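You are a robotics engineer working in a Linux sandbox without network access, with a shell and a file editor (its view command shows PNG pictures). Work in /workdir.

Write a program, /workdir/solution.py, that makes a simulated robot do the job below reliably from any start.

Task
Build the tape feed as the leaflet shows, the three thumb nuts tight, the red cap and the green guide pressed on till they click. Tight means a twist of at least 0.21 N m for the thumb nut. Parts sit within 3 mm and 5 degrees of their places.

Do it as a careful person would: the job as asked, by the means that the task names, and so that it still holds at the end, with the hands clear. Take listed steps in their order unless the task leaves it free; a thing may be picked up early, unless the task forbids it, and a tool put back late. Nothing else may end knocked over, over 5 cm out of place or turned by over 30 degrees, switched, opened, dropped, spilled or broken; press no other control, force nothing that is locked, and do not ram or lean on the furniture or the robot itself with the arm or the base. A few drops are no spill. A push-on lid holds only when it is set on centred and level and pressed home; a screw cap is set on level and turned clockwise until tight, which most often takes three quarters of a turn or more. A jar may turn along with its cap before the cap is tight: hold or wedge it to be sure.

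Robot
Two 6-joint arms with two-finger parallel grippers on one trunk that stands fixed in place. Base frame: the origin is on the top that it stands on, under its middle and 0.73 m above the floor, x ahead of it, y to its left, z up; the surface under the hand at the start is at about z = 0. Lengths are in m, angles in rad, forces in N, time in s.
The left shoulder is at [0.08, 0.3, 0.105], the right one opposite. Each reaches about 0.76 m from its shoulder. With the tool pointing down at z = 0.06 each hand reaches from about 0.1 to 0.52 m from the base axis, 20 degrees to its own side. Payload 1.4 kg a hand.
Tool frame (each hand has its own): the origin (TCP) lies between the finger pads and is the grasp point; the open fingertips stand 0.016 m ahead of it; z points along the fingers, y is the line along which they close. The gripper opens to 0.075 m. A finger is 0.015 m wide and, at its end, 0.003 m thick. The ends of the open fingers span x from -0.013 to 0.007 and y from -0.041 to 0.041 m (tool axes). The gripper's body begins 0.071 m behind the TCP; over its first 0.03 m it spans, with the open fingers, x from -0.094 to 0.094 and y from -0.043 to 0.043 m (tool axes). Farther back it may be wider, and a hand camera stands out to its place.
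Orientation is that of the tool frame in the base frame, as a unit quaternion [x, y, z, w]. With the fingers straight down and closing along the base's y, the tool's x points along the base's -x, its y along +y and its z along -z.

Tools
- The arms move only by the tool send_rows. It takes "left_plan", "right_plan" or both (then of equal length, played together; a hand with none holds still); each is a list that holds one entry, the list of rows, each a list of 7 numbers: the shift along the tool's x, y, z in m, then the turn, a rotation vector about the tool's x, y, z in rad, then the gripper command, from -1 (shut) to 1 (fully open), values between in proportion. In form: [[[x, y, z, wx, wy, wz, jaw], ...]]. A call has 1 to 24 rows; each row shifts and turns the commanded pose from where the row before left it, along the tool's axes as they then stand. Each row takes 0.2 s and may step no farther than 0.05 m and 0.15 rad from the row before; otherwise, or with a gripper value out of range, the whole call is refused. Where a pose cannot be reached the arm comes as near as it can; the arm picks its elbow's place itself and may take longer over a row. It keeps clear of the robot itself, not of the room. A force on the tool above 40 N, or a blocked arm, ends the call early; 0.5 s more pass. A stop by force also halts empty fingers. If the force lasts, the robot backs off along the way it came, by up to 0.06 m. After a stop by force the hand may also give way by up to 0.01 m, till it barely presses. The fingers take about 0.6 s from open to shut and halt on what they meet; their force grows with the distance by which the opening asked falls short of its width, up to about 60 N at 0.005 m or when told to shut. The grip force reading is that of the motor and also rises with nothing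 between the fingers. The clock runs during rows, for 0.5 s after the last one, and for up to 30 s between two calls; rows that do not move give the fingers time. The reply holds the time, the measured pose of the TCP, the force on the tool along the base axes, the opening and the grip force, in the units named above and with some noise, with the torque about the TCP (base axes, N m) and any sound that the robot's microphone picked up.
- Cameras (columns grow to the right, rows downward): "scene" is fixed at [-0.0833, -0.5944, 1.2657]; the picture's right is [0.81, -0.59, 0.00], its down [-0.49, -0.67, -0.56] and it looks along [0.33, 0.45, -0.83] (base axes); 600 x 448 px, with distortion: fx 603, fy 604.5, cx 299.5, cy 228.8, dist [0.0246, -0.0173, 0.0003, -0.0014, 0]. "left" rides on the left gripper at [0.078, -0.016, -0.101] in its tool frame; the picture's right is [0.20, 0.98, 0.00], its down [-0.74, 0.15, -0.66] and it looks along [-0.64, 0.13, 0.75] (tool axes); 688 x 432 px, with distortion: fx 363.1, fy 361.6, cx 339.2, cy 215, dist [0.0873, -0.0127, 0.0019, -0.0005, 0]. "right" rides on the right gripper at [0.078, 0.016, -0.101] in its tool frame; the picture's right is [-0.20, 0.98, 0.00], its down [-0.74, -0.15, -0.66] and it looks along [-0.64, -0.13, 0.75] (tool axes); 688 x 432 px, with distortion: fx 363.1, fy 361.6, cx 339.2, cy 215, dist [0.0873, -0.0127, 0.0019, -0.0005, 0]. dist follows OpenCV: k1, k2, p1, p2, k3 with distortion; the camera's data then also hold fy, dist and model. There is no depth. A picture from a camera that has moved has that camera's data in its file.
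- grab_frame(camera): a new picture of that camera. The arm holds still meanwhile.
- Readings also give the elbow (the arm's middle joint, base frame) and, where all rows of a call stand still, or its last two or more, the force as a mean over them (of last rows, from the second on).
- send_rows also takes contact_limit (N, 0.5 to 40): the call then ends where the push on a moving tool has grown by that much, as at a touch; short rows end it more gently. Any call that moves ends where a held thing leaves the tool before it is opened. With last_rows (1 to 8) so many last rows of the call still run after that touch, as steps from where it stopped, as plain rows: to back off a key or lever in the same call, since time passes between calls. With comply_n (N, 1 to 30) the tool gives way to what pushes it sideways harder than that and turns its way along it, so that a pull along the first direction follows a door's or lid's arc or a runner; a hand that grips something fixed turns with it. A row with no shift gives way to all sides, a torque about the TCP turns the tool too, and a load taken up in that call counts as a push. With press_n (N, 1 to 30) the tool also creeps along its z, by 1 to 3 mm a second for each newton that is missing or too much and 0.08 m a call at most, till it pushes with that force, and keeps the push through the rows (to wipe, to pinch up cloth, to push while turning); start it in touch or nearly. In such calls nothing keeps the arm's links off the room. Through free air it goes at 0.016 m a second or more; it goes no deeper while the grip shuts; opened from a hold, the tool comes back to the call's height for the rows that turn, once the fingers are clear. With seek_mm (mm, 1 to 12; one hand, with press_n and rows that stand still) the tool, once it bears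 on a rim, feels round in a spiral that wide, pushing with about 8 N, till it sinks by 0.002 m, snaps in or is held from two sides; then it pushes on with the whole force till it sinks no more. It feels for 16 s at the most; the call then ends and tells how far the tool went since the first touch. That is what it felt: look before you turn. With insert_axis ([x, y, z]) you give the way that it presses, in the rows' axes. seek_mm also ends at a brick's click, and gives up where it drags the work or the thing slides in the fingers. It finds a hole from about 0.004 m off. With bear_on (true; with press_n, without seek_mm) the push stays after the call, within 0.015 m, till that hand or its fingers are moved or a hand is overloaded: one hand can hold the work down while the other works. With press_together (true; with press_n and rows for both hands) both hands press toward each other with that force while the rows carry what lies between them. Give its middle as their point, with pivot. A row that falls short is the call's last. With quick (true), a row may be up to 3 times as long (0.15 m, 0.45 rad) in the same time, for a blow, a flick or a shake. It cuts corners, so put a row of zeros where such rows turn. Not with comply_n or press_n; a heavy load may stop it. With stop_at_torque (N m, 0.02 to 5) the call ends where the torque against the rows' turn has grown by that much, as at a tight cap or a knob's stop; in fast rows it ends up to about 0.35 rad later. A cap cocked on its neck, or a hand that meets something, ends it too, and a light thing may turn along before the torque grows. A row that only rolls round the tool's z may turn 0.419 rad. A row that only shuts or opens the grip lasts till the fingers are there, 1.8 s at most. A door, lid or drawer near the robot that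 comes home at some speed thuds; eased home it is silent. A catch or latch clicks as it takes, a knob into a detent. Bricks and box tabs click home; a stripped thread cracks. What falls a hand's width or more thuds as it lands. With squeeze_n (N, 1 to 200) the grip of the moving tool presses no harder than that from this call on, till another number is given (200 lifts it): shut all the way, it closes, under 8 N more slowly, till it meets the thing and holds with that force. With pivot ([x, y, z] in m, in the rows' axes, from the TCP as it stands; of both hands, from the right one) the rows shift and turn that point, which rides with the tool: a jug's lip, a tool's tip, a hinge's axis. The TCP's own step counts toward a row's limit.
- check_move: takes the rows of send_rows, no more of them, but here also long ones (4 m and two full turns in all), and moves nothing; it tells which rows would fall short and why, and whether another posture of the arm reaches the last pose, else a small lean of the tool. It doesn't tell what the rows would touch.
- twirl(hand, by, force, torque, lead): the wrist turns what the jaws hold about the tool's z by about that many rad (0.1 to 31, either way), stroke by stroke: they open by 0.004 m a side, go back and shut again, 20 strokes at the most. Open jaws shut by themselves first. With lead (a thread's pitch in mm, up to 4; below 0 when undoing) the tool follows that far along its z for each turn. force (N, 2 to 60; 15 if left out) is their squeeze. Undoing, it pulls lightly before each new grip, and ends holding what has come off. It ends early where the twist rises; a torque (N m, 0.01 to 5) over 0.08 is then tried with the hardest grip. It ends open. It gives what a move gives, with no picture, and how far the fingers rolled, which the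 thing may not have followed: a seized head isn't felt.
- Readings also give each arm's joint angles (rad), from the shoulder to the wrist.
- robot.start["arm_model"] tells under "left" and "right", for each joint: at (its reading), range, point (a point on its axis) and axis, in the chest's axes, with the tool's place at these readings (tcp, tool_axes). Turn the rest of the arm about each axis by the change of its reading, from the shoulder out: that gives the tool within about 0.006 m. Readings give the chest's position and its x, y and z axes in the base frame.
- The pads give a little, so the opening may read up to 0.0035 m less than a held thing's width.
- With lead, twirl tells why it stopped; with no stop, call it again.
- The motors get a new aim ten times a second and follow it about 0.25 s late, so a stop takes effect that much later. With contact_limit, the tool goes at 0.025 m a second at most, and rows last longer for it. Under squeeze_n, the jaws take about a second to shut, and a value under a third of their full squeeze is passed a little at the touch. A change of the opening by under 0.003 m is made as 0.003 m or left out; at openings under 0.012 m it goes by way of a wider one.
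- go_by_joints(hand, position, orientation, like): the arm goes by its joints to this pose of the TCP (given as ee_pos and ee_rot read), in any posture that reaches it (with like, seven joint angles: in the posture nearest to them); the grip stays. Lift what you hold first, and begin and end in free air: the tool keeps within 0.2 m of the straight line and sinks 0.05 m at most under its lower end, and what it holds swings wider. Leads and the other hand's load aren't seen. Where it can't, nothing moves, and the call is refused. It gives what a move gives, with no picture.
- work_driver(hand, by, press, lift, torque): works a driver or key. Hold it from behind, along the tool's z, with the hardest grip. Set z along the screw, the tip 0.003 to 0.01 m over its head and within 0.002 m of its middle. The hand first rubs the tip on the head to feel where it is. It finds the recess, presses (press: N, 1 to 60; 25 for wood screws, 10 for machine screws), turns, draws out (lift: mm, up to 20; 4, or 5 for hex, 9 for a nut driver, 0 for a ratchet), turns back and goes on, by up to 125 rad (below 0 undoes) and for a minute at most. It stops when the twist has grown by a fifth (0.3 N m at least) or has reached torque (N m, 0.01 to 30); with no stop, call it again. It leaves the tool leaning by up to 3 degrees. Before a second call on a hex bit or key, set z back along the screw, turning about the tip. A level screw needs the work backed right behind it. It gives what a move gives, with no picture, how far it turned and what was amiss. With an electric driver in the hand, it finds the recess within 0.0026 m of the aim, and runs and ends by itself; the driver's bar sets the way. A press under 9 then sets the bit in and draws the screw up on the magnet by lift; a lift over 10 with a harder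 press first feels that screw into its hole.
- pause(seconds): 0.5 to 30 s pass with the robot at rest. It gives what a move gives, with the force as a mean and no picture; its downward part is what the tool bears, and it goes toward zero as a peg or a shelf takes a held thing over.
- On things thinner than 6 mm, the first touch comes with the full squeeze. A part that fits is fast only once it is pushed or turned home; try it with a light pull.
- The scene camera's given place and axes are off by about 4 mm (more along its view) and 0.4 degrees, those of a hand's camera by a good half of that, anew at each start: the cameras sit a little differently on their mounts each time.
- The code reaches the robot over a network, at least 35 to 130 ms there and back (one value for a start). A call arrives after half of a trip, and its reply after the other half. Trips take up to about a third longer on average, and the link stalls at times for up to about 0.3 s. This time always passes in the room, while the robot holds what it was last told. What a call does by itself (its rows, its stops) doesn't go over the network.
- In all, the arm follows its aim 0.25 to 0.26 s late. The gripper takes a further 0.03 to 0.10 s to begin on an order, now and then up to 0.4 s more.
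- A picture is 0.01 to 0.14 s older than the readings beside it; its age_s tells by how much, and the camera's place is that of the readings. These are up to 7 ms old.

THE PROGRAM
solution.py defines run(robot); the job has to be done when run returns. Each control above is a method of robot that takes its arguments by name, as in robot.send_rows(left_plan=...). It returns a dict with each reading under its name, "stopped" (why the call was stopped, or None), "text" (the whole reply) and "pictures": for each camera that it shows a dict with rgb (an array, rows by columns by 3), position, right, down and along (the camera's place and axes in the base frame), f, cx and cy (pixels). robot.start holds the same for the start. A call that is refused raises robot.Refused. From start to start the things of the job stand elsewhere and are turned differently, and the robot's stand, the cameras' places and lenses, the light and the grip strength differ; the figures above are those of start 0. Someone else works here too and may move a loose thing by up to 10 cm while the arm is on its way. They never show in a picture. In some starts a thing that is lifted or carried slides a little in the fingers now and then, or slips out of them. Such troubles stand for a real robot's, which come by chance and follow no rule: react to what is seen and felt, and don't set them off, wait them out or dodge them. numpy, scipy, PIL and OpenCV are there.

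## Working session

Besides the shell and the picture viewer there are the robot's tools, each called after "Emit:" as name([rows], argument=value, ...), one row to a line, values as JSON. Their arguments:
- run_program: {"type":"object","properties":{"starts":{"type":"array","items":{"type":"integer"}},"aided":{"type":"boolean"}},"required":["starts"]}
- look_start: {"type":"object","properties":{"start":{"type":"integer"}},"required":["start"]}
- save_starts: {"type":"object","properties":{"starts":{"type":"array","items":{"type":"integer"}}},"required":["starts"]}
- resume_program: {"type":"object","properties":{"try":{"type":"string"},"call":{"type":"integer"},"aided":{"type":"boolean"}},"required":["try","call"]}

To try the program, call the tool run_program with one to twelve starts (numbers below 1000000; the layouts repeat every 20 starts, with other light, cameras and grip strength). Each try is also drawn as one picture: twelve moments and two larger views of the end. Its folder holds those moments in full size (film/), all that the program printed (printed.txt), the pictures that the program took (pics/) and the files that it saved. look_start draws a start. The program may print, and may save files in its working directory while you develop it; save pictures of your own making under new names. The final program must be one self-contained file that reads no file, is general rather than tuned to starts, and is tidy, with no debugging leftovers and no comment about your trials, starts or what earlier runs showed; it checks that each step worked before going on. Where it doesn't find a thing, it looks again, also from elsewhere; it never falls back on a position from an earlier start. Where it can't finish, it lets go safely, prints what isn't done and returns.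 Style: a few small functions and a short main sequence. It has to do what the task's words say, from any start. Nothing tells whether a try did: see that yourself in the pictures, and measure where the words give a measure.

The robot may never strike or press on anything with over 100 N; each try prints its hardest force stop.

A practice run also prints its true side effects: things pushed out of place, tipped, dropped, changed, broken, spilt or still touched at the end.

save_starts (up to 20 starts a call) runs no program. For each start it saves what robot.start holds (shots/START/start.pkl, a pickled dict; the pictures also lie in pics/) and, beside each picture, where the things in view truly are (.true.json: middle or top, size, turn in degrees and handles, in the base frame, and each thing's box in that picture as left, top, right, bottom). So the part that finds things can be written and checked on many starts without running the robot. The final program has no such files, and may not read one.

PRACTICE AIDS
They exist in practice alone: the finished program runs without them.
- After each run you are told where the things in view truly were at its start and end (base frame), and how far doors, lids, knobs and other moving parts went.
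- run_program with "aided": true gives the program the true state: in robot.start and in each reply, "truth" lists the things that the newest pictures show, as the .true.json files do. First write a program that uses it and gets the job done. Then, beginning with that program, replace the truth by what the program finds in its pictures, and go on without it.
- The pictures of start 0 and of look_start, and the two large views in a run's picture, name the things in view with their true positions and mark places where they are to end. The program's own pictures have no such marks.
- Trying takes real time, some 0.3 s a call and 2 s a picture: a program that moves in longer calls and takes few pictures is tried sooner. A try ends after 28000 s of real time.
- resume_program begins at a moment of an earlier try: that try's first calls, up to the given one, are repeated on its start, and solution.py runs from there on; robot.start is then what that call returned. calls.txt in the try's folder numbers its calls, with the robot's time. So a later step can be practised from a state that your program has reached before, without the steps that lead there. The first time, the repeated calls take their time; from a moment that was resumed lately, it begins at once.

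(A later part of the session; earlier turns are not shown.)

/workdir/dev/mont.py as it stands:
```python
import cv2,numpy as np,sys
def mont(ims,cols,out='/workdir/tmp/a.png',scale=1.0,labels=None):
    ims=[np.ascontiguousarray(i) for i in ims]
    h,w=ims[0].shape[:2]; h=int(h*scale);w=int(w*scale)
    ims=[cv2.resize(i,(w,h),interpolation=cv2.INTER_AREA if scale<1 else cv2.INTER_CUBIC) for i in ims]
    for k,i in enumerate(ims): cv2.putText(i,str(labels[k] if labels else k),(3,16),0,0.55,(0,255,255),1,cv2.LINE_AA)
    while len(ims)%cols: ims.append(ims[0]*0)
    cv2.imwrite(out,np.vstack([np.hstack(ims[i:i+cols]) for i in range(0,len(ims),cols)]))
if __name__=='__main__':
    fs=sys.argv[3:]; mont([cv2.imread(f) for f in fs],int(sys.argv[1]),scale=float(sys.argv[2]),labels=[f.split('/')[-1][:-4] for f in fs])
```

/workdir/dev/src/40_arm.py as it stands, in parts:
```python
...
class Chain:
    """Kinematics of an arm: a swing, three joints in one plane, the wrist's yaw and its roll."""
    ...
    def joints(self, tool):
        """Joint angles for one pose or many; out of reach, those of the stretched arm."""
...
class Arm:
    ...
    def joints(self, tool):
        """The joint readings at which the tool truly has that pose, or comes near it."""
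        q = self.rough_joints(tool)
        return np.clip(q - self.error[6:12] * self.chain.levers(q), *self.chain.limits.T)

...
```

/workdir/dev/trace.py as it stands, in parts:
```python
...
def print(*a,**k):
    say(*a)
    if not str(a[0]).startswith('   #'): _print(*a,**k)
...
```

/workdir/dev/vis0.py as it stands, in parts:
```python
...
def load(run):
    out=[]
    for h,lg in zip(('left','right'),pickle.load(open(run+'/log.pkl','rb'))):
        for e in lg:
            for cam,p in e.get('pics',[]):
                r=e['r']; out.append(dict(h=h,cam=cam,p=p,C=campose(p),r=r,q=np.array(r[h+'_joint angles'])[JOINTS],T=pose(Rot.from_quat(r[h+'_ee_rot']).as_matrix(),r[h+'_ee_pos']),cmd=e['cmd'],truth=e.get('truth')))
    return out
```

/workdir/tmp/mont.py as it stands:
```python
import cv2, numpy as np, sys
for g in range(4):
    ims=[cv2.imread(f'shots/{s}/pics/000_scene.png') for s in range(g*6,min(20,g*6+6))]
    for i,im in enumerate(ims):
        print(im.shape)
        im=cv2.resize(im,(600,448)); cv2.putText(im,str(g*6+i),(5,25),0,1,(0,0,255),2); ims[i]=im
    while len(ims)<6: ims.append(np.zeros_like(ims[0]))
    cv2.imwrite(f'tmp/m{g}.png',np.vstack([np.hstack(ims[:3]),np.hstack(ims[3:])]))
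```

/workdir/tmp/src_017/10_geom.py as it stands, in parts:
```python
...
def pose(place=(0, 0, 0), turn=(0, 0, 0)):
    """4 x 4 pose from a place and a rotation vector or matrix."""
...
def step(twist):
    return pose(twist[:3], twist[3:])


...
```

```bash
cd /workdir; cat dev/src/80_skills.py
```

```text
# ---------------------------------------------------------------- handling


def travel(bench, arm, goal, jaw=None):
    """Takes a hand to a pose, on the shortest of several paths that clears everything."""
    if bench.working is not arm:
        park(bench, bench.working)
        bench.working = arm
    arm.reset()
    terrain, start, end = bench.terrain(), arm.tool, arm.joints(goal)
    jaw = arm.jaw if jaw is None else jaw

    def risk(aims):
        total = 0
        for a, b in zip([arm.q, *aims], aims):
            count = int(np.abs(b - a).max() / 0.06) + 1
            for q in np.linspace(b, a, count, endpoint=False):
                tool = arm.actual(q, 0, arm.error)
                room = min([headroom(arm, terrain, tool, max(jaw, arm.width), 6, q)]
                           + [terrain.headroom(carry(part.pose, part.kind.skin[::3]), 8) for part in arm.held(tool)])
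                total += (1 + 2000 * max(0.012 - room, 0)) * np.abs(b - a).max() / count
        return total

    paths = []
    for level in (0.1, 0.13, 0.17):
        up, over = (arm.joints(raised(tool, max(level - tool[2, 3], 0))) for tool in (start, goal))
        drawn_in = [np.r_[q[0], arm.overview(0)[1:4], q[4:]] for q in (up, over)]
        paths += [[up, up, over, over, end], [up, *drawn_in, over, over, end]]
    path = min(paths, key=risk)
    arm.lead(path[:2])
    arm.jaw = jaw
    arm.play(path[2:])
    if np.abs(arm.q - end).max() > 0.1:
        raise Setback("the hand did not get there")


def park(bench, arm):
    travel(bench, arm, arm.actual(arm.overview(70), 0, arm.error), 0)


def peer(bench, place, tilt):
    """A picture of a place, taken from near by and from a side where nothing is in the way."""
    terrain, ways = bench.terrain(), []
    for arm, yaw, more in itertools.product(bench.arms, range(0, 360, 20), (0, 15, 30)):
        tool = pointing(place, yaw * DEG, (tilt + more) * DEG) @ pose((0, 0, -0.09))
        lift = max(0, 0.01 - headroom(arm, terrain, tool, 0, 6))
        q = arm.rough_joints(raised(tool, lift))
        if lift < 0.05 and arm.chain.slack(q) > 0.06:
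            ray = np.linspace(place, (raised(tool, lift) @ arm.mount)[:3, 3], 40)[4:]
            cost = 200 * max(0, 0.012 - terrain.headroom(ray, 4)) + 10 * lift + more / 15 + 0.3 * np.abs(q - arm.q).max()
            ways.append((cost + (arm is not bench.working), arm, raised(tool, lift)))
    _, arm, tool = min(ways, key=lambda way: way[0], default=(0, bench.working, None))
    if ways:
        travel(bench, arm, tool, 0)
    return bench.look(arm)


def close_in(bench, arm, part, pick):
    """Brings the open hand over a part; returns the part and the stance as they are from close by."""
    for _ in range(3):
        planned = part.pose @ pick.grasp
        back = raised(planned @ pose((0, 0, -0.03)), 0.02)
        lift = 5 * MM - headroom(arm, bench.terrain(), back, pick.opening, 4)
        travel(bench, arm, raised(back, max(lift, 0)), pick.opening)
        view = bench.look(arm)
        if part.mounted:
            break
        bench.review(view)
        seen = [other for other in bench.loose if other.kind is part.kind and norm(other.place - part.place) < 0.015]
        if not seen or not (pick := pick_stance(arm, bench.around(part := seen[0]), part, pick.grasp)):
            raise Setback(f"the {part.kind.name} does not lie as expected")
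        off = twist(planned, part.pose @ pick.grasp)
        if norm(off[:3]) < 4 * MM and norm(off[3:]) < 10 * DEG:
            break
    return part, pick


def take_hold(bench, move):
    arm, bench.last_seen = move.arm, move.part.place
    part, pick = close_in(bench, arm, replace(move.part), move.pick)
    goal = raised(part.pose @ pick.grasp, pick.lift)
    over = pose(0.035 * unit((0, 0, 1) - goal[:3, 1] * goal[2, 1])) @ goal
    arm.jaw = pick.opening
    arm.settle(over, 1.5 * MM, 2)
    arm.slide(over, goal, 0.4)
    bench.loose = [other for other in bench.loose if not same_place(other, part)]
    arm.heard = ""
    arm.set_jaw(0)
    arm.send(squeeze_n=part.kind.squeeze)
    pad = part.pose @ pick.grasp @ PAD
    slip = twist(pad, arm.tool @ PAD) * (1, 0, 1, 0, 1, 0)
    arm.kind, arm.hold = part.kind, PAD @ inv(pad @ step(slip)) @ part.pose
    check_hold(arm)


def spans(arm, kind):
    return abs(arm.width - kind.width * MM + MM) < 3.5 * MM


def check_hold(arm):
    if not spans(arm, kind := arm.kind):
        let_go(arm, kind, 0.045)
        raise Setback(f"the {kind.name} is not in the fingers")


def let_go(arm, kind, rise):
    arm.release(max(arm.width, kind.width * MM) + LET_GO)
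    arm.send()
    arm.rise(rise)


def spot_in_hand(bench, arm):
    """Takes a picture; returns the pose in which it shows the held part between the fingers, and how sure that is."""
    check_hold(arm)
    view = bench.look(arm, arm.held(arm.tool))
    frame, around = view.tool @ PAD, bodies_of(bench.built)

    def fitted(x, z, pitch):
        part = Part(arm.kind, frame @ pose((x * MM, 0, z * MM), (0, pitch * DEG, 0)) @ inv(PAD) @ arm.hold)
        match = fit(part.bodies, frame, spread_of((2, 0.4, 2), (1.5, 3, 1.5)), view, around, 8)
        hold = inv(view.tool) @ frame @ step(match.shift) @ inv(frame) @ part.pose
        change = twist(arm.hold, hold)
        return hold, match.support - 10 * norm(change[:3]) - 0.2 * norm(change[3:])

    best = fitted(0, 0, 0)
    if best[1] < 0.6:
        others = [fitted(*start) for start in itertools.product((-5, 0, 5), (0, 5), (-30, -15, 0, 15, 30))]
        best = max([best, *others], key=lambda pair: pair[1])
    return best


def line_up(bench, arm, seat, put, above):
    """Brings the held part just over its seat; returns the stance for the way in which it is really held."""
    for _ in range(3):
        like = max(seat.kind.alike, key=lambda like: np.trace(like.T @ put.grasp @ arm.hold))
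        travel(bench, arm, raised(seat.pose @ like @ inv(arm.hold), seat.depth + 0.02))
        hold, _ = spot_in_hand(bench, arm)
        change = twist(arm.hold, hold)
        if norm(change[:3]) < 6 * MM and norm(change[3:]) < 8 * DEG:
            arm.settle(raised(seat.pose @ like @ inv(hold), seat.depth + above), above / 5, 3)
            return replace(put, grasp=like @ inv(hold))
        arm.hold = hold
        if not (put := put_stance(arm, bench.terrain(), seat, inv(hold))):
            break
    raise Setback(f"the {seat.kind.name} has slid in the fingers")


def lower(arm, goal, high, low):
    """Lowers the held part from one height over its seat to another; returns by how much it falls short."""
    arm.slide(raised(goal, high), raised(goal, low), 0.1 if high - low < 0.015 else 0.3)
    return (arm.tool - goal)[2, 3] - low


def dip(arm, seat, goal, side):
    """Tips a corner of the held peg into its socket, draws it against the far walls and sets it upright."""
    tip = seat.pose[:3, 3] + (0, 0, seat.depth - seat.kind.height / 2)
    along = unit(unit(goal[:3, 2] * (1, 1, 0)) + side * goal[:3, 1])
    across = np.cross((0, 0, 1), along)
    way = [pose(tip + (ahead * along + aside * across + (0, 0, up)) * MM, tilt * DEG * across)
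           @ pose(-tip) @ raised(goal, seat.depth) for ahead, aside, up, tilt in
           [(-3.5, 0, 7, 17), (-3.5, 0, 2, 17), (-3.5, 0, -4, 17), (-2, 4, -4, 17), (0, -4, -4, 17), (3, 4, -4, 17),
            (6, -3, -4, 17), (8, 0, -4, 17), (7, 0, -5, 8), (5, 0, -6, 0), (2, 2, -7, -2), (0, -2, -7, 0), (0, 0, -7, 0)]]
    arm.settle(way[0], 1.2 * MM, 2)
    arm.follow(way, 0.3)


def enter(arm, seat, goal, attempt):
    """Sets the held part on the tip of its pin and, if it does not sink, feels round with a light push."""
    low, short = seat.depth - 7 * MM, 2.5 * MM if seat.kind not in FAST else 4 * MM
    if seat.kind is GUIDE:
        dip(arm, seat, goal, (-1) ** attempt)
    elif lower(arm, goal, seat.depth + 4 * MM, low) > short:
        arm.follow([pose((2 + 0.8 * attempt) * MM * np.sin(a / 6) * np.array([np.cos(a), np.sin(a), 0])) @ raised(goal, low)
                    for a in np.linspace(0, 6 * np.pi, 22)])
    return (arm.tool - goal)[2, 3] - low < short + 0.5 * MM


def stroke(arm, seat, goal):
    """Poses of the tool round a nut, clockwise, from as far back to as far on as the arm gets."""
    tools = np.array([seat.pose @ pose(turn=(0, 0, -angle)) @ inv(seat.pose) @ goal for angle in np.arange(-32, 33) / 8])
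    barred = arm.chain.slack(arm.rough_joints(tools)) < 0.04
    barred[32] = False
    return tools[~barred & (barred.cumsum() == barred.cumsum()[32])]


def turn(arm, tools, pace=3, **options):
    """Goes along a stroke, from the pose that the tool is nearest to."""
    tools = tools[np.abs(arm.rough_joints(tools) - arm.q).max(1).argmin():]
    return arm.follow([arm.tool, *tools[::-pace][::-1]], pace, quick=pace > 1, **options)


def start_thread(arm, seat, goal):
    """Turns the nut on the tip of its pin; tells whether it then holds against a light pull."""
    turn(arm, stroke(arm, seat, raised(goal, seat.depth - 7 * MM)), 1)
    before = arm.tool
    arm.rise(7 * MM)
    return (arm.tool - before)[2, 3] < 3 * MM


def tighten(arm, seat):
    """Runs the held nut down stroke by stroke; tells whether it withstood the full twist."""
    tools = seat.pose @ NUT.alike @ NUT.grasps[1, 0]
    way = stroke(arm, seat, tools[np.abs(arm.rough_joints(tools) - arm.q).max(1).argmin()])
    snug = False
    for _ in range(int(600 / len(way))):
        arm.release(NUT.width * MM + ROOMY)
        turn(arm, way[::-1])
        arm.set_jaw(0)
        if snug:
            arm.send(squeeze_n=60)
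            for angle in np.arange(1, min(3 * len(way), 30)) / 25:
                arm.play([arm.joints(seat.pose @ pose(turn=(0, 0, -angle)) @ inv(seat.pose) @ way[0]) + arm.bias])
                if arm.twist > 0.38:
                    return True
            snug = False
        else:
            snug = turn(arm, way, squeeze_n=25, stop_at_torque=0.25)["stopped"] or arm.twist > 0.15
        if not spans(arm, NUT):
            break
    return False


def mount(bench, arm, seat, put):
    """Threads the held part on its pin, or into its socket."""
    if seat.kind is NUT:
        first = stroke(arm, seat, raised(seat.pose @ put.grasp, seat.depth))[:3][-1]
        put = replace(put, grasp=inv(seat.pose) @ raised(first, -seat.depth))
    for attempt in range(4):
        put = line_up(bench, arm, seat, put, 4 * MM)
        goal = seat.pose @ put.grasp
        sank = enter(arm, seat, goal, attempt)
        if seat.kind is NUT:
            if start_thread(arm, seat, goal):
                return put
        elif sank or arm.clicked:
            hold, support = spot_in_hand(bench, arm)
            if support < 0.6 or seat.bears(Part(seat.kind, arm.tool @ hold)) or arm.clicked:
                return put
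        arm.rise(0.02)
    raise Setback(f"the {seat.kind.name} does not go on")


def find_on_seat(bench, view, seat):
    """The part that the view shows on a seat, or higher up on its pin, or None."""
    around = placed(FIXTURE) + bodies_of(bench.built)
    spread = spread_of((3, 3, 0.7) if seat.kind is REEL else (0.6, 0.6, 3), (2, 2, 1))
    best = Part(seat.kind, seat.pose, 0.45)
    for height in np.arange(0, seat.depth, 4 * MM):
        start = raised(seat.pose, height)
        match = fit(Part(seat.kind, start).bodies, start, spread, view, around)
        if match.length > 40 and match.support > best.score + 0.1 * (height > 0):
            best = Part(seat.kind, start @ step(match.shift), match.support, mounted=True)
    return best if best.mounted else None


def centre(bench, arm, seat):
    """Shifts the held part, which no pin guides, to the middle of its seat."""
    for _ in range(3):
        part = find_on_seat(bench, bench.look(arm, arm.held(arm.tool)), seat)
        if not part or seat.offset(part)[0] < 1.2 * MM:
            break
        arm.settle(pose(seat.pose[:3, 3] - part.place + (0, 0, MM)) @ arm.tool, 0.7 * MM, 3)


def drive_home(bench, arm, seat, put):
    """Takes a mounted part down to its seat; tells whether it is fast there, as far as it has to be."""
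    if seat.kind in FAST:
        with suppress(Setback):
            if seat.kind is NUT:
                return tighten(arm, seat)
            if not arm.clicked:
                arm.press(28)
        return arm.clicked
    high = (arm.tool - seat.pose @ put.grasp)[2, 3]
    goal = raised(arm.tool, -high)
    if high > put.lift and lower(arm, goal, high, put.lift) > 4 * MM:
        arm.settle(raised(goal, put.lift), 1.4 * MM, 2)
        if (arm.tool - goal)[2, 3] - put.lift > max(seat.depth - 12 * MM, 8 * MM):
            raise Setback(f"the {seat.kind.name} has missed its pin")
    if seat.kind is REEL:
        centre(bench, arm, seat)
    return True


def install(bench, move):
    arm, seat, put = move.arm, move.seat, move.put
    if not (move.part.mounted and seat.bears(move.part)):
        arm.rise(0.03)
        put = mount(bench, arm, seat, put)
    fast = drive_home(bench, arm, seat, put)
    let_go(arm, seat.kind, 0.02)
    part = find_on_seat(bench, bench.look(arm, [Part(seat.kind, seat.pose)]), seat)
    arm.rise(max(0, seat.pose[2, 3] + seat.depth + 0.035 - arm.tool[2, 3]))
    for tilt in (10, 30):
        if not (part and seat.holds(part)):
            part = find_on_seat(bench, peer(bench, seat.pose[:3, 3], tilt), seat) or part
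    if fast and (seat.holds(part) if part else seat.kind in FAST):
        return bench.built.append(Part(seat.kind, part.pose if seat.kind is REEL else seat.pose))
    bench.loose += [part] if part else []
    bench.last_seen = seat.pose[:3, 3] * (1, 1, 0)
    raise Setback(f"the {seat.kind.name} is not home")


def set_aside(bench, arm, seat, put):
    put = line_up(bench, arm, seat, put, 12 * MM)
    lower(arm, seat.pose @ put.grasp, 12 * MM, put.lift)
    let_go(arm, seat.kind, 0.045)
    bench.loose.append(Part(seat.kind, seat.pose, 0.6))


def free_hand(bench):
    """Sets down whatever the working hand still holds."""
    arm = bench.working
    if not arm.kind:
        return
    bench.last_seen = arm.tool[:3, 3] * (1, 1, 0)
    check_hold(arm)
    terrain, part = bench.terrain(), arm.held(arm.tool)[0]
    arm.rise(max(0, 0.02 - terrain.headroom(carry(part.pose, part.kind.skin))))
    for spare in spare_seats(terrain, part, part.place, pose(turn=part.pose[:3, :3])):
        if put := put_stance(arm, terrain, spare, inv(arm.hold)):
            return set_aside(bench, arm, spare, put)
    arm.rise(min(0, 2 * MM - terrain.headroom(carry(arm.tool @ arm.hold, part.kind.skin))))
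    let_go(arm, part.kind, 0.045)


def search(bench, kind, tilt):
    """Looks over the table, first where a part was last seen, until all parts of a kind are known."""
    if bench.vain_searches.count(kind) > 2:
        return
    grid = [np.array([x, y, 0]) for x in (-0.13, 0.1) for y in np.arange(-0.45, 0.5, 0.15)]
    places = [bench.last_seen, *sorted(grid, key=lambda place: norm(place - bench.last_seen))]
    for place in [part.place for part in bench.loose if {kind, part.kind} == {RUBBER, ROLLER}] + places:
        if bench.lacks(kind):
            bench.review(peer(bench, place, tilt))
    bench.vain_searches += [kind] * bench.lacks(kind)
```

```bash
cd /workdir; f=runs/022_start45/log.txt; grep -v -e align -e settle $f | cut -c1-220 | tail -75
```

```text
     in hand [-0.4  0.   0.4] [-0.1 -0.5  0. ] sup 0.84 est-true [ 0.1 -0.4 -0.3] tilt 0/1
  #296 lower to 0.0 [-1.9 -1.3  0.9] F [-1.4, -0.7, -0.7] w 14.4
  #299 seat [ 0.4 -0.1  0.3] lean 0.0 sup 0.80 est-true [ 0.4 -0.1  0.3] tilt 0/0
#300 t582 wall726 bridge cost 0.2 right at [  85. -315.] yaw 90 lean 7 lift 0.0 op 60 sl 0.58 | at [  0. -48.] yaw 90 lean 8 lift 0.0 op 51 sl 0.35  
  close: moved [-0.5 -0.6  0. ] score 0.81 lift 0.0 op 60 est-true [-0.3 -0.9  0.3] tilt 0/0
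  #306 gripped: w 43.7 hold-nominal [ 0.   0.4 -0.7]
     in hand [0.9 0.  4.9] [-0.2 -0.1 -0.1] sup 0.81 est-true [-0.2 -0.   1.1] tilt 1/0
  #314 lower to 11.0 [-0.9 -0.4 -1.5] F [-0.7, -0.1, -1.9] w 43.7
     in hand [1.4 0.  4.6] [-0.4 -0.5 -0.1] sup 0.86 est-true [-0.1 -0.7  1. ] tilt 0/0
  #316 lower to 0.0 [-1.8 -1.5  0.9] F [0.8, 0.6, -0.7] w 43.7
  #319 seat [ 1.1 -0.1  0.8] lean 0.4 sup 0.93 est-true [ 0.1 -1.1  0.8] tilt 0/0
#320 t427 wall776 thumb nut cost 0.5 left at [-95. 394.] yaw -0 lean 15 lift 0.0 op 45 sl 0.64 | at [  0. 108.] yaw 75 lean 0 lift 0.0 op 36 sl 0.40  
  close: moved [ 0.9  0.3 -1.6] score 0.89 lift 1.4 op 45 est-true [ 1.2  0.8 -0.7] tilt 13/13
  #330 gripped: w 27.3 hold-nominal [ 0.  -0.  -1.1]
     in hand [ 0.4 -0.  -0.4] [-0.  -0.7  0. ] sup 0.70 est-true [ 0.2 -0.   0.9] tilt 1/1
  #338 lower to 3.3 [ 0.8 -0.3  4.5] F [0.5, -0.4, 2.0] w 27.3
  #339 SPIRAL False [ 0.7 -0.7 -2.4]
  #342 thread True
   #360 send_rows {'stopped': 'stopped in row 10 (left hand): the torque grew by the amount asked; the commanded pose is now the measured one', 'stopped in row 10 (left hand)': 'the torque grew by the amount asked; the c
  #372 tight True 0.41
  #375 seat [ 0.2 -0.2  0.6] lean 0.6 sup 0.75 est-true [ 0.2 -0.2  0.6] tilt 1/0
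#376 t778 wall1103 thumb nut cost 0.4 left at [ 104. -188.] yaw 58 lean 0 lift 0.0 op 45 sl 0.17 | at [ 0. 22.] yaw 60 lean 0 lift 0.0 op 36 sl 0.39  
Trying anew: the hand did not get there.
#378 t784 wall1109 thumb nut cost 0.3 left at [ 104. -188.] yaw 58 lean 0 lift 0.0 op 45 sl 0.17 | at [   0. -118.] yaw 30 lean 0 lift 0.0 op 36 sl 0.33  
Trying anew: the hand did not get there.
#380 t789 wall1114 thumb nut cost 0.4 left at [ 104. -188.] yaw 58 lean 0 lift 0.0 op 45 sl 0.17 | at [ 0. 22.] yaw -0 lean 0 lift 0.0 op 36 sl 0.42  
Trying anew: the hand did not get there.
#382 t794 wall1120 thumb nut cost 0.3 left at [ 104. -188.] yaw 58 lean 0 lift 0.0 op 45 sl 0.17 | at [   0. -118.] yaw 30 lean 0 lift 0.0 op 36 sl 0.33  
Trying anew: the hand did not get there.
#384 t798 wall1124 thumb nut cost 0.4 left at [ 104. -188.] yaw 58 lean 0 lift 0.0 op 45 sl 0.17 | at [ 0. 22.] yaw -0 lean 0 lift 0.0 op 36 sl 0.42  
Trying anew: the hand did not get there.
#386 t803 wall1129 thumb nut cost 0.4 left at [ 104. -188.] yaw 58 lean 0 lift 0.0 op 45 sl 0.17 | at [   0. -118.] yaw 30 lean 0 lift 0.0 op 36 sl 0.33  
Trying anew: the hand did not get there.
#388 t808 wall1134 thumb nut cost 0.4 left at [ 104. -188.] yaw 58 lean 0 lift 0.0 op 45 sl 0.17 | at [ 0. 22.] yaw -0 lean 0 lift 0.0 op 36 sl 0.42  
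Trying anew: the hand did not get there.
#390 t813 wall1139 thumb nut cost 0.4 left at [ 104. -188.] yaw 58 lean 0 lift 0.0 op 45 sl 0.17 | at [   0. -118.] yaw 30 lean 0 lift 0.0 op 36 sl 0.33  
Trying anew: the hand did not get there.
#392 t818 wall1145 thumb nut cost 0.4 left at [ 104. -188.] yaw 58 lean 0 lift 0.0 op 45 sl 0.17 | at [ 0. 22.] yaw -0 lean 0 lift 0.0 op 36 sl 0.42  
Trying anew: the hand did not get there.
#394 t823 wall1149 thumb nut cost 0.3 left at [ 104. -188.] yaw 58 lean 0 lift 0.0 op 45 sl 0.17 | at [   0. -118.] yaw 30 lean 0 lift 0.0 op 36 sl 0.33  
Trying anew: the hand did not get there.
#396 t828 wall1154 thumb nut cost 0.4 left at [ 104. -188.] yaw 58 lean 0 lift 0.0 op 45 sl 0.17 | at [ 0. 22.] yaw -0 lean 0 lift 0.0 op 36 sl 0.42  
Trying anew: the hand did not get there.
#398 t832 wall1160 thumb nut cost 0.3 left at [ 104. -188.] yaw 58 lean 0 lift 0.0 op 45 sl 0.17 | at [   0. -118.] yaw 30 lean 0 lift 0.0 op 36 sl 0.33  
Trying anew: the hand did not get there.
#400 t837 wall1165 thumb nut cost 0.4 left at [ 104. -188.] yaw 58 lean 0 lift 0.0 op 45 sl 0.17 | at [ 0. 22.] yaw -0 lean 0 lift 0.0 op 36 sl 0.42  
Trying anew: the hand did not get there.
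#402 t842 wall1169 thumb nut cost 0.4 left at [ 104. -188.] yaw 58 lean 0 lift 0.0 op 45 sl 0.17 | at [   0. -118.] yaw 30 lean 0 lift 0.0 op 36 sl 0.33  
Trying anew: the hand did not get there.
#404 t847 wall1173 thumb nut cost 0.4 left at [ 104. -188.] yaw 58 lean 0 lift 0.0 op 45 sl 0.17 | at [ 0. 22.] yaw -0 lean 0 lift 0.0 op 36 sl 0.42  
Trying anew: the hand did not get there.
#406 t851 wall1178 thumb nut cost 0.4 left at [ 104. -188.] yaw 58 lean 0 lift 0.0 op 45 sl 0.17 | at [   0. -118.] yaw 30 lean 0 lift 0.0 op 36 sl 0.33  
Trying anew: the hand did not get there.
#408 t856 wall1182 thumb nut cost 0.4 left at [ 104. -188.] yaw 58 lean 0 lift 0.0 op 45 sl 0.17 | at [ 0. 22.] yaw -0 lean 0 lift 0.0 op 36 sl 0.42  
Trying anew: the hand did not get there.
#410 t861 wall1187 thumb nut cost 0.4 left at [ 104. -188.] yaw 58 lean 0 lift 0.0 op 45 sl 0.17 | at [   0. -118.] yaw 30 lean 0 lift 0.0 op 36 sl 0.33  
Trying anew: the hand did not get there.
#412 t866 wall1190 thumb nut cost 0.4 left at [ 104. -188.] yaw 58 lean 0 lift 0.0 op 45 sl 0.17 | at [ 0. 22.] yaw -0 lean 0 lift 0.0 op 36 sl 0.42  
Trying anew: the hand did not get there.
#414 t870 wall1193 thumb nut cost 0.3 left at [ 104. -188.] yaw 58 lean 0 lift 0.0 op 45 sl 0.17 | at [   0. -118.] yaw 30 lean 0 lift 0.0 op 36 sl 0.33  
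Trying anew: the hand did not get there.
#416 t874 wall1197 thumb nut cost 0.4 left at [ 104. -188.] yaw 58 lean 0 lift 0.0 op 45 sl 0.17 | at [ 0. 22.] yaw -0 lean 0 lift 0.0 op 36 sl 0.42  
Trying anew: the hand did not get there.
#418 t879 wall1201 thumb nut cost 0.4 left at [ 104. -188.] yaw 58 lean 0 lift 0.0 op 45 sl 0.17 | at [   0. -118.] yaw 30 lean 0 lift 0.0 op 36 sl 0.33  
Trying anew: the hand did not get there.
#420 t884 wall1207 thumb nut cost 0.4 left at [ 104. -188.] yaw 58 lean 0 lift 0.0 op 45 sl 0.17 | at [ 0. 22.] yaw -0 lean 0 lift 0.0 op 36 sl 0.42  
Trying anew: the hand did not get there.
#422 t889 wall1211 thumb nut cost 0.3 left at [ 104. -188.] yaw 58 lean 0 lift 0.0 op 45 sl 0.17 | at [   0. -118.] yaw 30 lean 0 lift 0.0 op 36 sl 0.33  
Trying anew: the hand did not get there.
#424 t894 wall1216 thumb nut cost 0.4 left at [ 104. -188.] yaw 58 lean 0 lift 0.0 op 45 sl 0.17 | at [ 0. 22.] yaw -0 lean 0 lift 0.0 op 36 sl 0.42  
Trying anew: the hand did not get there.
#426 t899 wall1221 thumb nut cost 0.3 left at [ 104. -188.] yaw 58 lean 0 lift 0.0 op 45 sl 0.17 | at [   0. -118.] yaw 30 lean 0 lift 0.0 op 36 sl 0.33  
Trying anew: the hand did not get there.
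Not built in: thumb nut, thumb nut, green guide, red cap.
cpu 163 wall 1230
```

```bash
cd /workdir/dev; export OMP_NUM_THREADS=1 OPENBLAS_NUM_THREADS=1; cat calls.py; cat lib.py; python3 - <<'E'
import pickle,numpy as np
np.set_printoptions(precision=3,suppress=True,linewidth=200)
st,log=pickle.load(open('/workdir/runs/022_start45/rec.pkl','rb'))
for i in (375,376,377,378,379):
    n,k,r=log[i]
    print(i+1,n,{a:(len(b[0]) if 'plan' in a else b) for a,b in k.items()})
    print('   ',r['text'][:900] if isinstance(r,dict) else r)
E
```

```text
# usage: calls.py run a b : one line per call
import pickle,sys,glob,numpy as np
run=glob.glob('/workdir/runs/'+sys.argv[1]+'*')[0]
s,log=pickle.load(open(run+'/rec.pkl','rb')); T=[0]+[float(l.split()[1]) for l in open(run+'/calls.txt') if l[0].isdigit()]
off=len(T)-1-len(log)
for n in range(int(sys.argv[2]),min(int(sys.argv[3]),len(T))):
    nm,k,r=log[n-1-off]; side=k.get('hand') or k.get('camera') or ('left' if 'left_plan' in k else 'right')
    x='' if nm=='grab_frame' or isinstance(r,str) else '%s w%.1f F%s tz%.2f %s %s'%(np.round(np.array(r[side+'_ee_pos'])*1000,1),r[side+'_width']*1000,r[side+'_wrist_force'],r[side+'_torque'][2],r.get('heard') or '',(r['stopped'] or '')[:70])
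    print(n,'%.1f'%(T[n]-T[n-1]),nm[:4],side[0],len(k.get(side+'_plan',[[]])[0]),{a:b for a,b in k.items() if 'plan' not in a and a not in('like','orientation','position','hand','camera','insert_axis')} or '',x)
import glob,pickle,sys,json,os,time
sys.path.insert(0,'/workdir/dev')
for _f in sorted(glob.glob('/workdir/dev/src/*.py')): exec(compile(open(_f).read(),_f,'exec'))
from mont import mont
np.set_printoptions(precision=2,suppress=True,linewidth=200)
def overlay(view,bodies,blockers=(),scale=2,im=None,col=(255,0,255),gamma=.8):
    if im is None: im=cv2.resize((255*(np.clip(view.rgb,0,255)/255)**gamma).astype(np.uint8)[...,::-1],None,fx=scale,fy=scale,interpolation=cv2.INTER_CUBIC)
    if bodies:
        pts=view.outline(bodies,blockers)[0]
        for u in view.project(pts): cv2.circle(im,tuple(int(16*((a+.5)*scale-.5)) for a in u),12,col,-1,cv2.LINE_AA,4)
    return im
def crop(view,im,point,half=60,scale=2):
    u=(view.project(np.array(point,float))*scale).astype(int); h=int(half*scale); im=cv2.copyMakeBorder(im,h,h,h,h,cv2.BORDER_CONSTANT); u=np.clip(u,0,np.array(im.shape[1::-1])-2*h)
    return im[u[1]:u[1]+2*h,u[0]:u[0]+2*h]
def picture(run,n,cam,meta):
    f=sorted(glob.glob(f'{run}/pics/*_{cam}.png'))
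    for x in f:
        j=json.load(open(x[:-3]+'json'))
        if np.allclose(j['position'],meta['position'],atol=1e-9) and np.allclose(j['right'],meta['right'],atol=1e-9) and abs(j.get('age_s',0)-meta.get('age_s',0))<1e-9:
            return dict(meta,rgb=cv2.imread(x)[...,::-1].copy())
    raise KeyError((n,cam))
class EndOfLog(Exception): pass
class Replay:
    class Refused(Exception): pass
    def __init__(s,run):
        s.run=run; s.start,s.log=pickle.load(open(run+'/rec.pkl','rb')); s.n=0
    def __getattr__(s,name):
        def call(**kw):
            if s.n>=len(s.log): raise EndOfLog()
            nm,k0,r=s.log[s.n]; s.n+=1
            if nm!=name: raise EndOfLog(f'diverged at {s.n}: {name} vs {nm}')
            if isinstance(r,str): raise s.Refused(r)
            if name=='grab_frame': r=dict(r,pictures={c:picture(s.run,s.n,c,m) for c,m in r['pictures'].items()})
            return r
        return call
    def truth(s):
        out=[]
        for r in [s.start]+[l[2] for l in s.log if not isinstance(l[2],str)]:
            for t in r.get('truth') or []:
                if not any(o['name']==t['name'] and norm(np.subtract(o['centre'],t['centre']))<.005 for o in out): out.append(t)
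        return out
def logged_views(run):
    """arms, [(arm, view)] from a recorded run, without running the program."""
    rb=Replay(run); arms={h:Arm(rb,h) for h in('left','right')}; out=[]
    while rb.n<len(rb.log):
        name,kw,r=rb.log[rb.n]
        if name=='grab_frame': a=arms[kw['camera']]; v=a.snap(); v.n=rb.n; out.append((a,v)); continue
        rb.n+=1
        if isinstance(r,str): continue
        for h,a in arms.items():
            a.note(r)
            if name=='go_by_joints' and kw['hand']==h: a.command=a.chain.joints(pose(kw['position'],Rotation.from_quat(kw['orientation']).as_matrix()))
            elif name=='send_rows' and h+'_plan' in kw:
                T=a.chain.forward(a.command)
                for row in kw[h+'_plan'][0]: T=T@step(np.array(row[:6]))
                a.command=a.chain.joints(T)
                if np.abs(a.command-a.q).max()>.04: a.command=a.q
    return rb,arms,out
SURVEYS=sorted(['/workdir/runs/010_start21']+glob.glob('/workdir/runs/01[12]_*'),key=lambda r:r[-2:])
def survey_data(n):
    F,F0,V,T=pickle.load(open(f'/workdir/tmp/survey{n}.pkl','rb'))
    for v in V: v.rgb=v.rgb.astype(np.float32)
    return F,F0,V,T
import io
class _U(pickle.Unpickler):
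    def find_class(s,m,n): return globals()[n] if n in('Bench','Arm','Chain','Part','Solid','Match','Seat') else super().find_class(m,n)
    def persistent_load(s,p): return {k.name:k for k in KINDS+[RUBBER]}[p[1]] if p[0]=='k' else LEAFLET if p[0]=='l' else None
def loads(b): return _U(io.BytesIO(b)).load()
def run_views(run,which=None):
    """{call number: View} of a traced run, with .loose/.built/.held parts"""
    start,log=pickle.load(open(run+'/rec.pkl','rb')); out={}
    metas=[(r['pictures'],) for n,k,r in log if n=='grab_frame']
    for b in pickle.load(open(run+'/views.pkl','rb')):
        d=loads(b)
        if which is not None and d['n'] not in which: continue
        meta=next(m[d['side']] for m, in metas if d['side'] in m and norm(np.array(m[d['side']]['position'])-d['read'][:3,3])<1e-9)
        v=View(picture(run,d['n'],d['side'],meta),d['gain']); v.camera,v.tool,v.width,v.posture,v.side,v.n=d['camera'],d['tool'],d['width'],d['posture'],d['side'],d['n']
        v.hand=fingers(v.width,v.tool)
        for k in('loose','built','held'): setattr(v,k,[Part(*x) for x in d[k]])
        out[d['n']]=v
    return out
376 send_rows {'left_plan': 5}
    t: 777.5
left_ee_pos: [0.284, 0.1967, 0.1249]
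left_ee_rot: [-0.521, 0.852, -0.034, 0.032]
left_wrist_force: [0.6, -0.1, 0.0]
left_torque: [0.02, 0.0, -0.02]
left_width: 0.0363
left_grip_force: 0.0
left_joint angles: [0.257, -0.162, 0.0, 1.976, 1.234, 1.571, 1.354]
left_elbow: [0.038, 0.3058, 0.3659]
right_ee_pos: [0.278, -0.5568, 0.1842]
right_ee_rot: [0.935, 0.252, 0.248, 0.022]
right_wrist_force: [0.2, -0.5, 0.0]
right_torque: [0.0, -0.03, -0.01]
right_width: 0.0
right_grip_force: 44.6
right_joint angles: [-1.223, 0.12, 0.0, 1.625, 1.3, 1.075, 1.415]
right_elbow: [0.0778, -0.3489, 0.3671]
left joints allow a turn about the tool's z of: [3.665, -0.524]
chest position: [0.0001, 0.0001, 0.1049]
chest axes: [[1.0, 0.0, 0.0], [0.0, 1.0, 0.0], [0.0, 0.0, 1.0]]
377 go_by_joints {'hand': 'left', 'position': [0.28400000000000003, 0.19669999999999999, 0.1248999999999999], 'orientation': [-0.5211237815989406, 0.8522024221157339, -0.03400807787785789, 0.032007602708572135], 'like': [0.257, -0.162, 0.0, 1.976, 1.234, 1.571, 1.354]}
    t: 779.4
left_ee_pos: [0.2841, 0.197, 0.125]
left_ee_rot: [-0.522, 0.852, -0.035, 0.033]
left_wrist_force: [-0.7, -0.1, -0.1]
left_torque: [-0.01, -0.01, 0.02]
left_width: 0.0363
left_grip_force: 0.1
left_joint angles: [0.255, -0.162, 0.0, 1.976, 1.234, 1.571, 1.353]
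left_elbow: [0.038, 0.3058, 0.3659]
right_ee_pos: [0.278, -0.5568, 0.1842]
right_ee_rot: [0.935, 0.252, 0.248, 0.022]
right_wrist_force: [0.7, 0.3, -1.0]
right_torque: [-0.01, 0.0, 0.0]
right_width: 0.0
right_grip_force: 44.9
right_joint angles: [-1.223, 0.12, 0.0, 1.625, 1.3, 1.075, 1.415]
right_elbow: [0.0778, -0.3489, 0.3671]
chest position: [0.0001, 0.0001, 0.1049]
chest axes: [[1.0, 0.0, 0.0], [0.0, 1.0, 0.0], [0.0, 0.0, 1.0]]
378 send_rows {'left_plan': 17}
    t: 783.9
left_ee_pos: [0.4033, -0.1363, 0.0792]
left_ee_rot: [-0.49, 0.864, -0.113, 0.025]
left_wrist_force: [-3.3, 3.7, -3.8]
left_mean force: [-2.59, 2.66, -2.93]
left_torque: [-0.36, -0.33, 0.0]
left_width: 0.0452
left_grip_force: 0.1
left_joint angles: [0.827, 0.995, 0.0, 0.571, 1.344, 1.567, 1.861]
left_elbow: [0.2231, 0.1219, 0.249]
right_ee_pos: [0.278, -0.5568, 0.1842]
right_ee_rot: [0.935, 0.252, 0.248, 0.022]
right_wrist_force: [-0.8, 0.2, 0.2]
right_mean force: [0.0, 0.29, 0.03]
right_torque: [-0.02, 0.03, 0.03]
right_width: 0.0
right_grip_force: 44.2
right_joint angles: [-1.223, 0.12, 0.0, 1.625, 1.3, 1.075, 1.415]
right_elbow: [0.0778, -0.3489, 0.3671]
left joints allow a turn about the tool's z of: [0.0, -0.175]
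chest position: [0.0001, 0.0001, 0.1049]
chest axes: [[1.0, 0.0, 0.0], [0.0, 1.0, 0.0], [0.0, 0.0, 1.0]]
379 go_by_joints {'hand': 'left', 'position': [0.4032999999999999, -0.13629999999999987, 0.07920000000000002], 'orientation': [-0.4900024500183751, 0.8640043200324004, -0.11300056500423752, 0.025000125000937585], 'like': [0.827, 0.995, 0.0, 0.571, 1.344, 1.567, 1.861]}
    t: 786.2
left_ee_pos: [0.4058, -0.138, 0.0799]
left_ee_rot: [-0.49, 0.863, -0.118, 0.028]
left_wrist_force: [-0.9, 1.9, -0.6]
left_torque: [-0.04, -0.04, -0.02]
left_width: 0.0452
left_grip_force: 0.1
left_joint angles: [0.827, 0.998, 0.0, 0.564, 1.337, 1.573, 1.861]
left_elbow: [0.2242, 0.1221, 0.248]
right_ee_pos: [0.2779, -0.5568, 0.1842]
right_ee_rot: [0.935, 0.252, 0.248, 0.022]
right_wrist_force: [0.5, -0.6, 0.3]
right_torque: [-0.01, -0.01, 0.0]
right_width: 0.0
right_grip_force: 44.8
right_joint angles: [-1.223, 0.12, 0.0, 1.625, 1.3, 1.075, 1.415]
right_elbow: [0.0778, -0.3489, 0.3671]
chest position: [0.0001, 0.0001, 0.1049]
chest axes: [[1.0, 0.0, 0.0], [0.0, 1.0, 0.0], [0.0, 0.0, 1.0]]
380 send_rows {'left_plan': 7}
    t: 788.7
left_ee_pos: [0.4053, -0.1384, 0.0906]
left_ee_rot: [-0.489, 0.862, -0.127, 0.028]
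left_wrist_force: [-1.6, 1.9, -2.3]
left_mean force: [-1.32, 1.76, -1.69]
left_torque: [-0.35, -0.33, 0.0]
left_width: 0.0452
left_grip_force: 0.0
left_joint angles: [0.827, 0.984, 0.0, 0.553, 1.346, 1.569, 1.861]
left_elbow: [0.2222, 0.123, 0.2511]
right_ee_pos: [0.2779, -0.5568, 0.1842]
right_ee_rot: [0.935, 0.252, 0.248, 0.022]
right_wrist_force: [0.1, -0.1, 0.5]
right_mean force: [-0.19, 0.14, 0.26]
right_torque: [-0.03, -0.02, -0.03]
right_width: 0.0
right_grip_force: 44.4
right_joint angles: [-1.223, 0.12, 0.0, 1.625, 1.3, 1.075, 1.415]
right_elbow: [0.0778, -0.3489, 0.3671]
left joints allow a turn about the tool's z of: [0.0, -0.175]
chest position: [0.0001, 0.0001, 0.1049]
chest axes: [[1.0, 0.0, 0.0], [0.0, 1.0, 0.0], [0.0, 0.0, 1.0]]
```

```bash
cd /workdir/dev; export OMP_NUM_THREADS=1 OPENBLAS_NUM_THREADS=1; python3 - <<'E'
from lib import *
np.set_printoptions(precision=3,suppress=True,linewidth=200)
st,log=pickle.load(open('/workdir/runs/022_start45/rec.pkl','rb'))
for s in('left','right'): print(np.array(st['arm_model'][s]['range']).T)
for i in (377,379,381,383,385):
    n,k,r=log[i]
    print(i+1,{a:b for a,b in r.items() if not a.startswith(('right','chest','truth','text','pictures'))})
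ch=Chain(st['arm_model']['left'],st['chest position'])
r=log[376][2]; T=pose(log[376][1]['position'],Rotation.from_quat(log[376][1]['orientation']).as_matrix())
for row in log[377][1]['left_plan'][0]:
    T=T@step(np.array(row[:6])); print(ch.joints(T),T[:3,3])
E
```

```text
[[-2.583 -1.536  0.     0.035 -1.536  0.035 -2.059]
 [ 3.019  2.059  0.     3.054  1.536  3.107  2.059]]
[[-2.583 -1.536  0.     0.035 -1.536  0.035 -2.059]
 [ 3.019  2.059  0.     3.054  1.536  3.107  2.059]]
378 {'stopped': None, 't': 783.9, 'left_ee_pos': [0.4033, -0.1363, 0.0792], 'left_ee_rot': [-0.49, 0.864, -0.113, 0.025], 'left_wrist_force': [-3.3, 3.7, -3.8], 'left_mean force': [-2.59, 2.66, -2.93], 'left_torque': [-0.36, -0.33, 0.0], 'left_width': 0.0452, 'left_grip_force': 0.1, 'left_joint angles': [0.827, 0.995, 0.0, 0.571, 1.344, 1.567, 1.861], 'left_elbow': [0.2231, 0.1219, 0.249], "left joints allow a turn about the tool's z of": [0.0, -0.175]}
380 {'stopped': None, 't': 788.7, 'left_ee_pos': [0.4053, -0.1384, 0.0906], 'left_ee_rot': [-0.489, 0.862, -0.127, 0.028], 'left_wrist_force': [-1.6, 1.9, -2.3], 'left_mean force': [-1.32, 1.76, -1.69], 'left_torque': [-0.35, -0.33, 0.0], 'left_width': 0.0452, 'left_grip_force': 0.0, 'left_joint angles': [0.827, 0.984, 0.0, 0.553, 1.346, 1.569, 1.861], 'left_elbow': [0.2222, 0.123, 0.2511], "left joints allow a turn about the tool's z of": [0.0, -0.175]}
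382 {'stopped': None, 't': 793.7, 'left_ee_pos': [0.4028, -0.1351, 0.0822], 'left_ee_rot': [-0.491, 0.864, -0.112, 0.026], 'left_wrist_force': [1.4, -1.5, -0.3], 'left_mean force': [0.93, -0.96, -0.64], 'left_torque': [-0.34, -0.28, 0.01], 'left_width': 0.0452, 'left_grip_force': 0.1, 'left_joint angles': [0.827, 0.99, 0.0, 0.569, 1.353, 1.571, 1.861], 'left_elbow': [0.223, 0.1231, 0.25], "left joints allow a turn about the tool's z of": [0.0, -0.175]}
384 {'stopped': None, 't': 798.4, 'left_ee_pos': [0.4068, -0.1402, 0.0908], 'left_ee_rot': [-0.489, 0.862, -0.13, 0.03], 'left_wrist_force': [-1.9, 1.4, -1.1], 'left_mean force': [-1.19, 1.34, -1.88], 'left_torque': [-0.4, -0.35, -0.04], 'left_width': 0.0452, 'left_grip_force': 0.1, 'left_joint angles': [0.827, 0.99, 0.0, 0.545, 1.34, 1.571, 1.861], 'left_elbow': [0.223, 0.1231, 0.25], "left joints allow a turn about the tool's z of": [0.0, -0.175]}
386 {'stopped': None, 't': 803.0, 'left_ee_pos': [0.4072, -0.1401, 0.0909], 'left_ee_rot': [-0.489, 0.862, -0.131, 0.03], 'left_wrist_force': [-4.4, 5.4, -3.5], 'left_mean force': [-4.17, 4.7, -3.1], 'left_torque': [-0.4, -0.34, 0.02], 'left_width': 0.0452, 'left_grip_force': 0.1, 'left_joint angles': [0.827, 0.986, 0.0, 0.55, 1.337, 1.569, 1.861], 'left_elbow': [0.223, 0.1228, 0.2511], "left joints allow a turn about the tool's z of": [0.0, -0.175]}
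[ 0.257 -0.154  1.872  1.329  1.57   1.355] [0.285 0.197 0.149]
[ 0.256 -0.147  1.769  1.423  1.57   1.356] [0.284 0.197 0.173]
[ 0.256 -0.147  1.769  1.423  1.57   1.356] [0.284 0.197 0.173]
[ 0.313 -0.035  1.646  1.432  1.57   1.406] [0.308 0.174 0.179]
[0.37  0.078 1.523 1.441 1.57  1.457] [0.33  0.149 0.181]
[0.427 0.19  1.401 1.449 1.571 1.507] [0.349 0.12  0.18 ]
[0.485 0.302 1.278 1.458 1.571 1.558] [0.366 0.09  0.176]
[0.542 0.414 1.155 1.467 1.571 1.608] [0.379 0.057 0.168]
[0.599 0.527 1.032 1.476 1.571 1.659] [0.388 0.024 0.158]
[0.656 0.639 0.909 1.485 1.571 1.71 ] [ 0.393 -0.011  0.144]
[0.713 0.751 0.786 1.493 1.572 1.76 ] [ 0.393 -0.045  0.128]
[0.771 0.863 0.663 1.502 1.572 1.811] [ 0.389 -0.079  0.11 ]
[0.828 0.976 0.54  1.511 1.572 1.861] [ 0.381 -0.111  0.089]
[0.828 0.976 0.54  1.511 1.572 1.861] [ 0.381 -0.111  0.089]
[0.828 0.998 0.54  1.511 1.572 1.862] [ 0.38  -0.111  0.078]
[0.828 0.998 0.54  1.511 1.572 1.862] [ 0.38  -0.111  0.078]
[0.828 0.998 0.54  1.511 1.572 1.862] [ 0.38  -0.111  0.078]
```

```bash
cd /workdir/runs/022_start45; ls . film | head -60; tail -5 printed.txt | cut -c1-300
```

```text
.:
calls.txt
film
film.png
log.txt
pics
printed.txt
rec.pkl
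solution.py
states.pkl
views.pkl

film:
00_0s.png
01_36s.png
02_78s.png
03_118s.png
04_167s.png
05_214s.png
06_303s.png
07_377s.png
08_521s.png
09_716s.png
10_796s.png
11_912s.png
Trying anew: the hand did not get there.
Trying anew: the hand did not get there.
Trying anew: the hand did not get there.
Trying anew: the hand did not get there.
Not built in: thumb nut, thumb nut, green guide, red cap.
```

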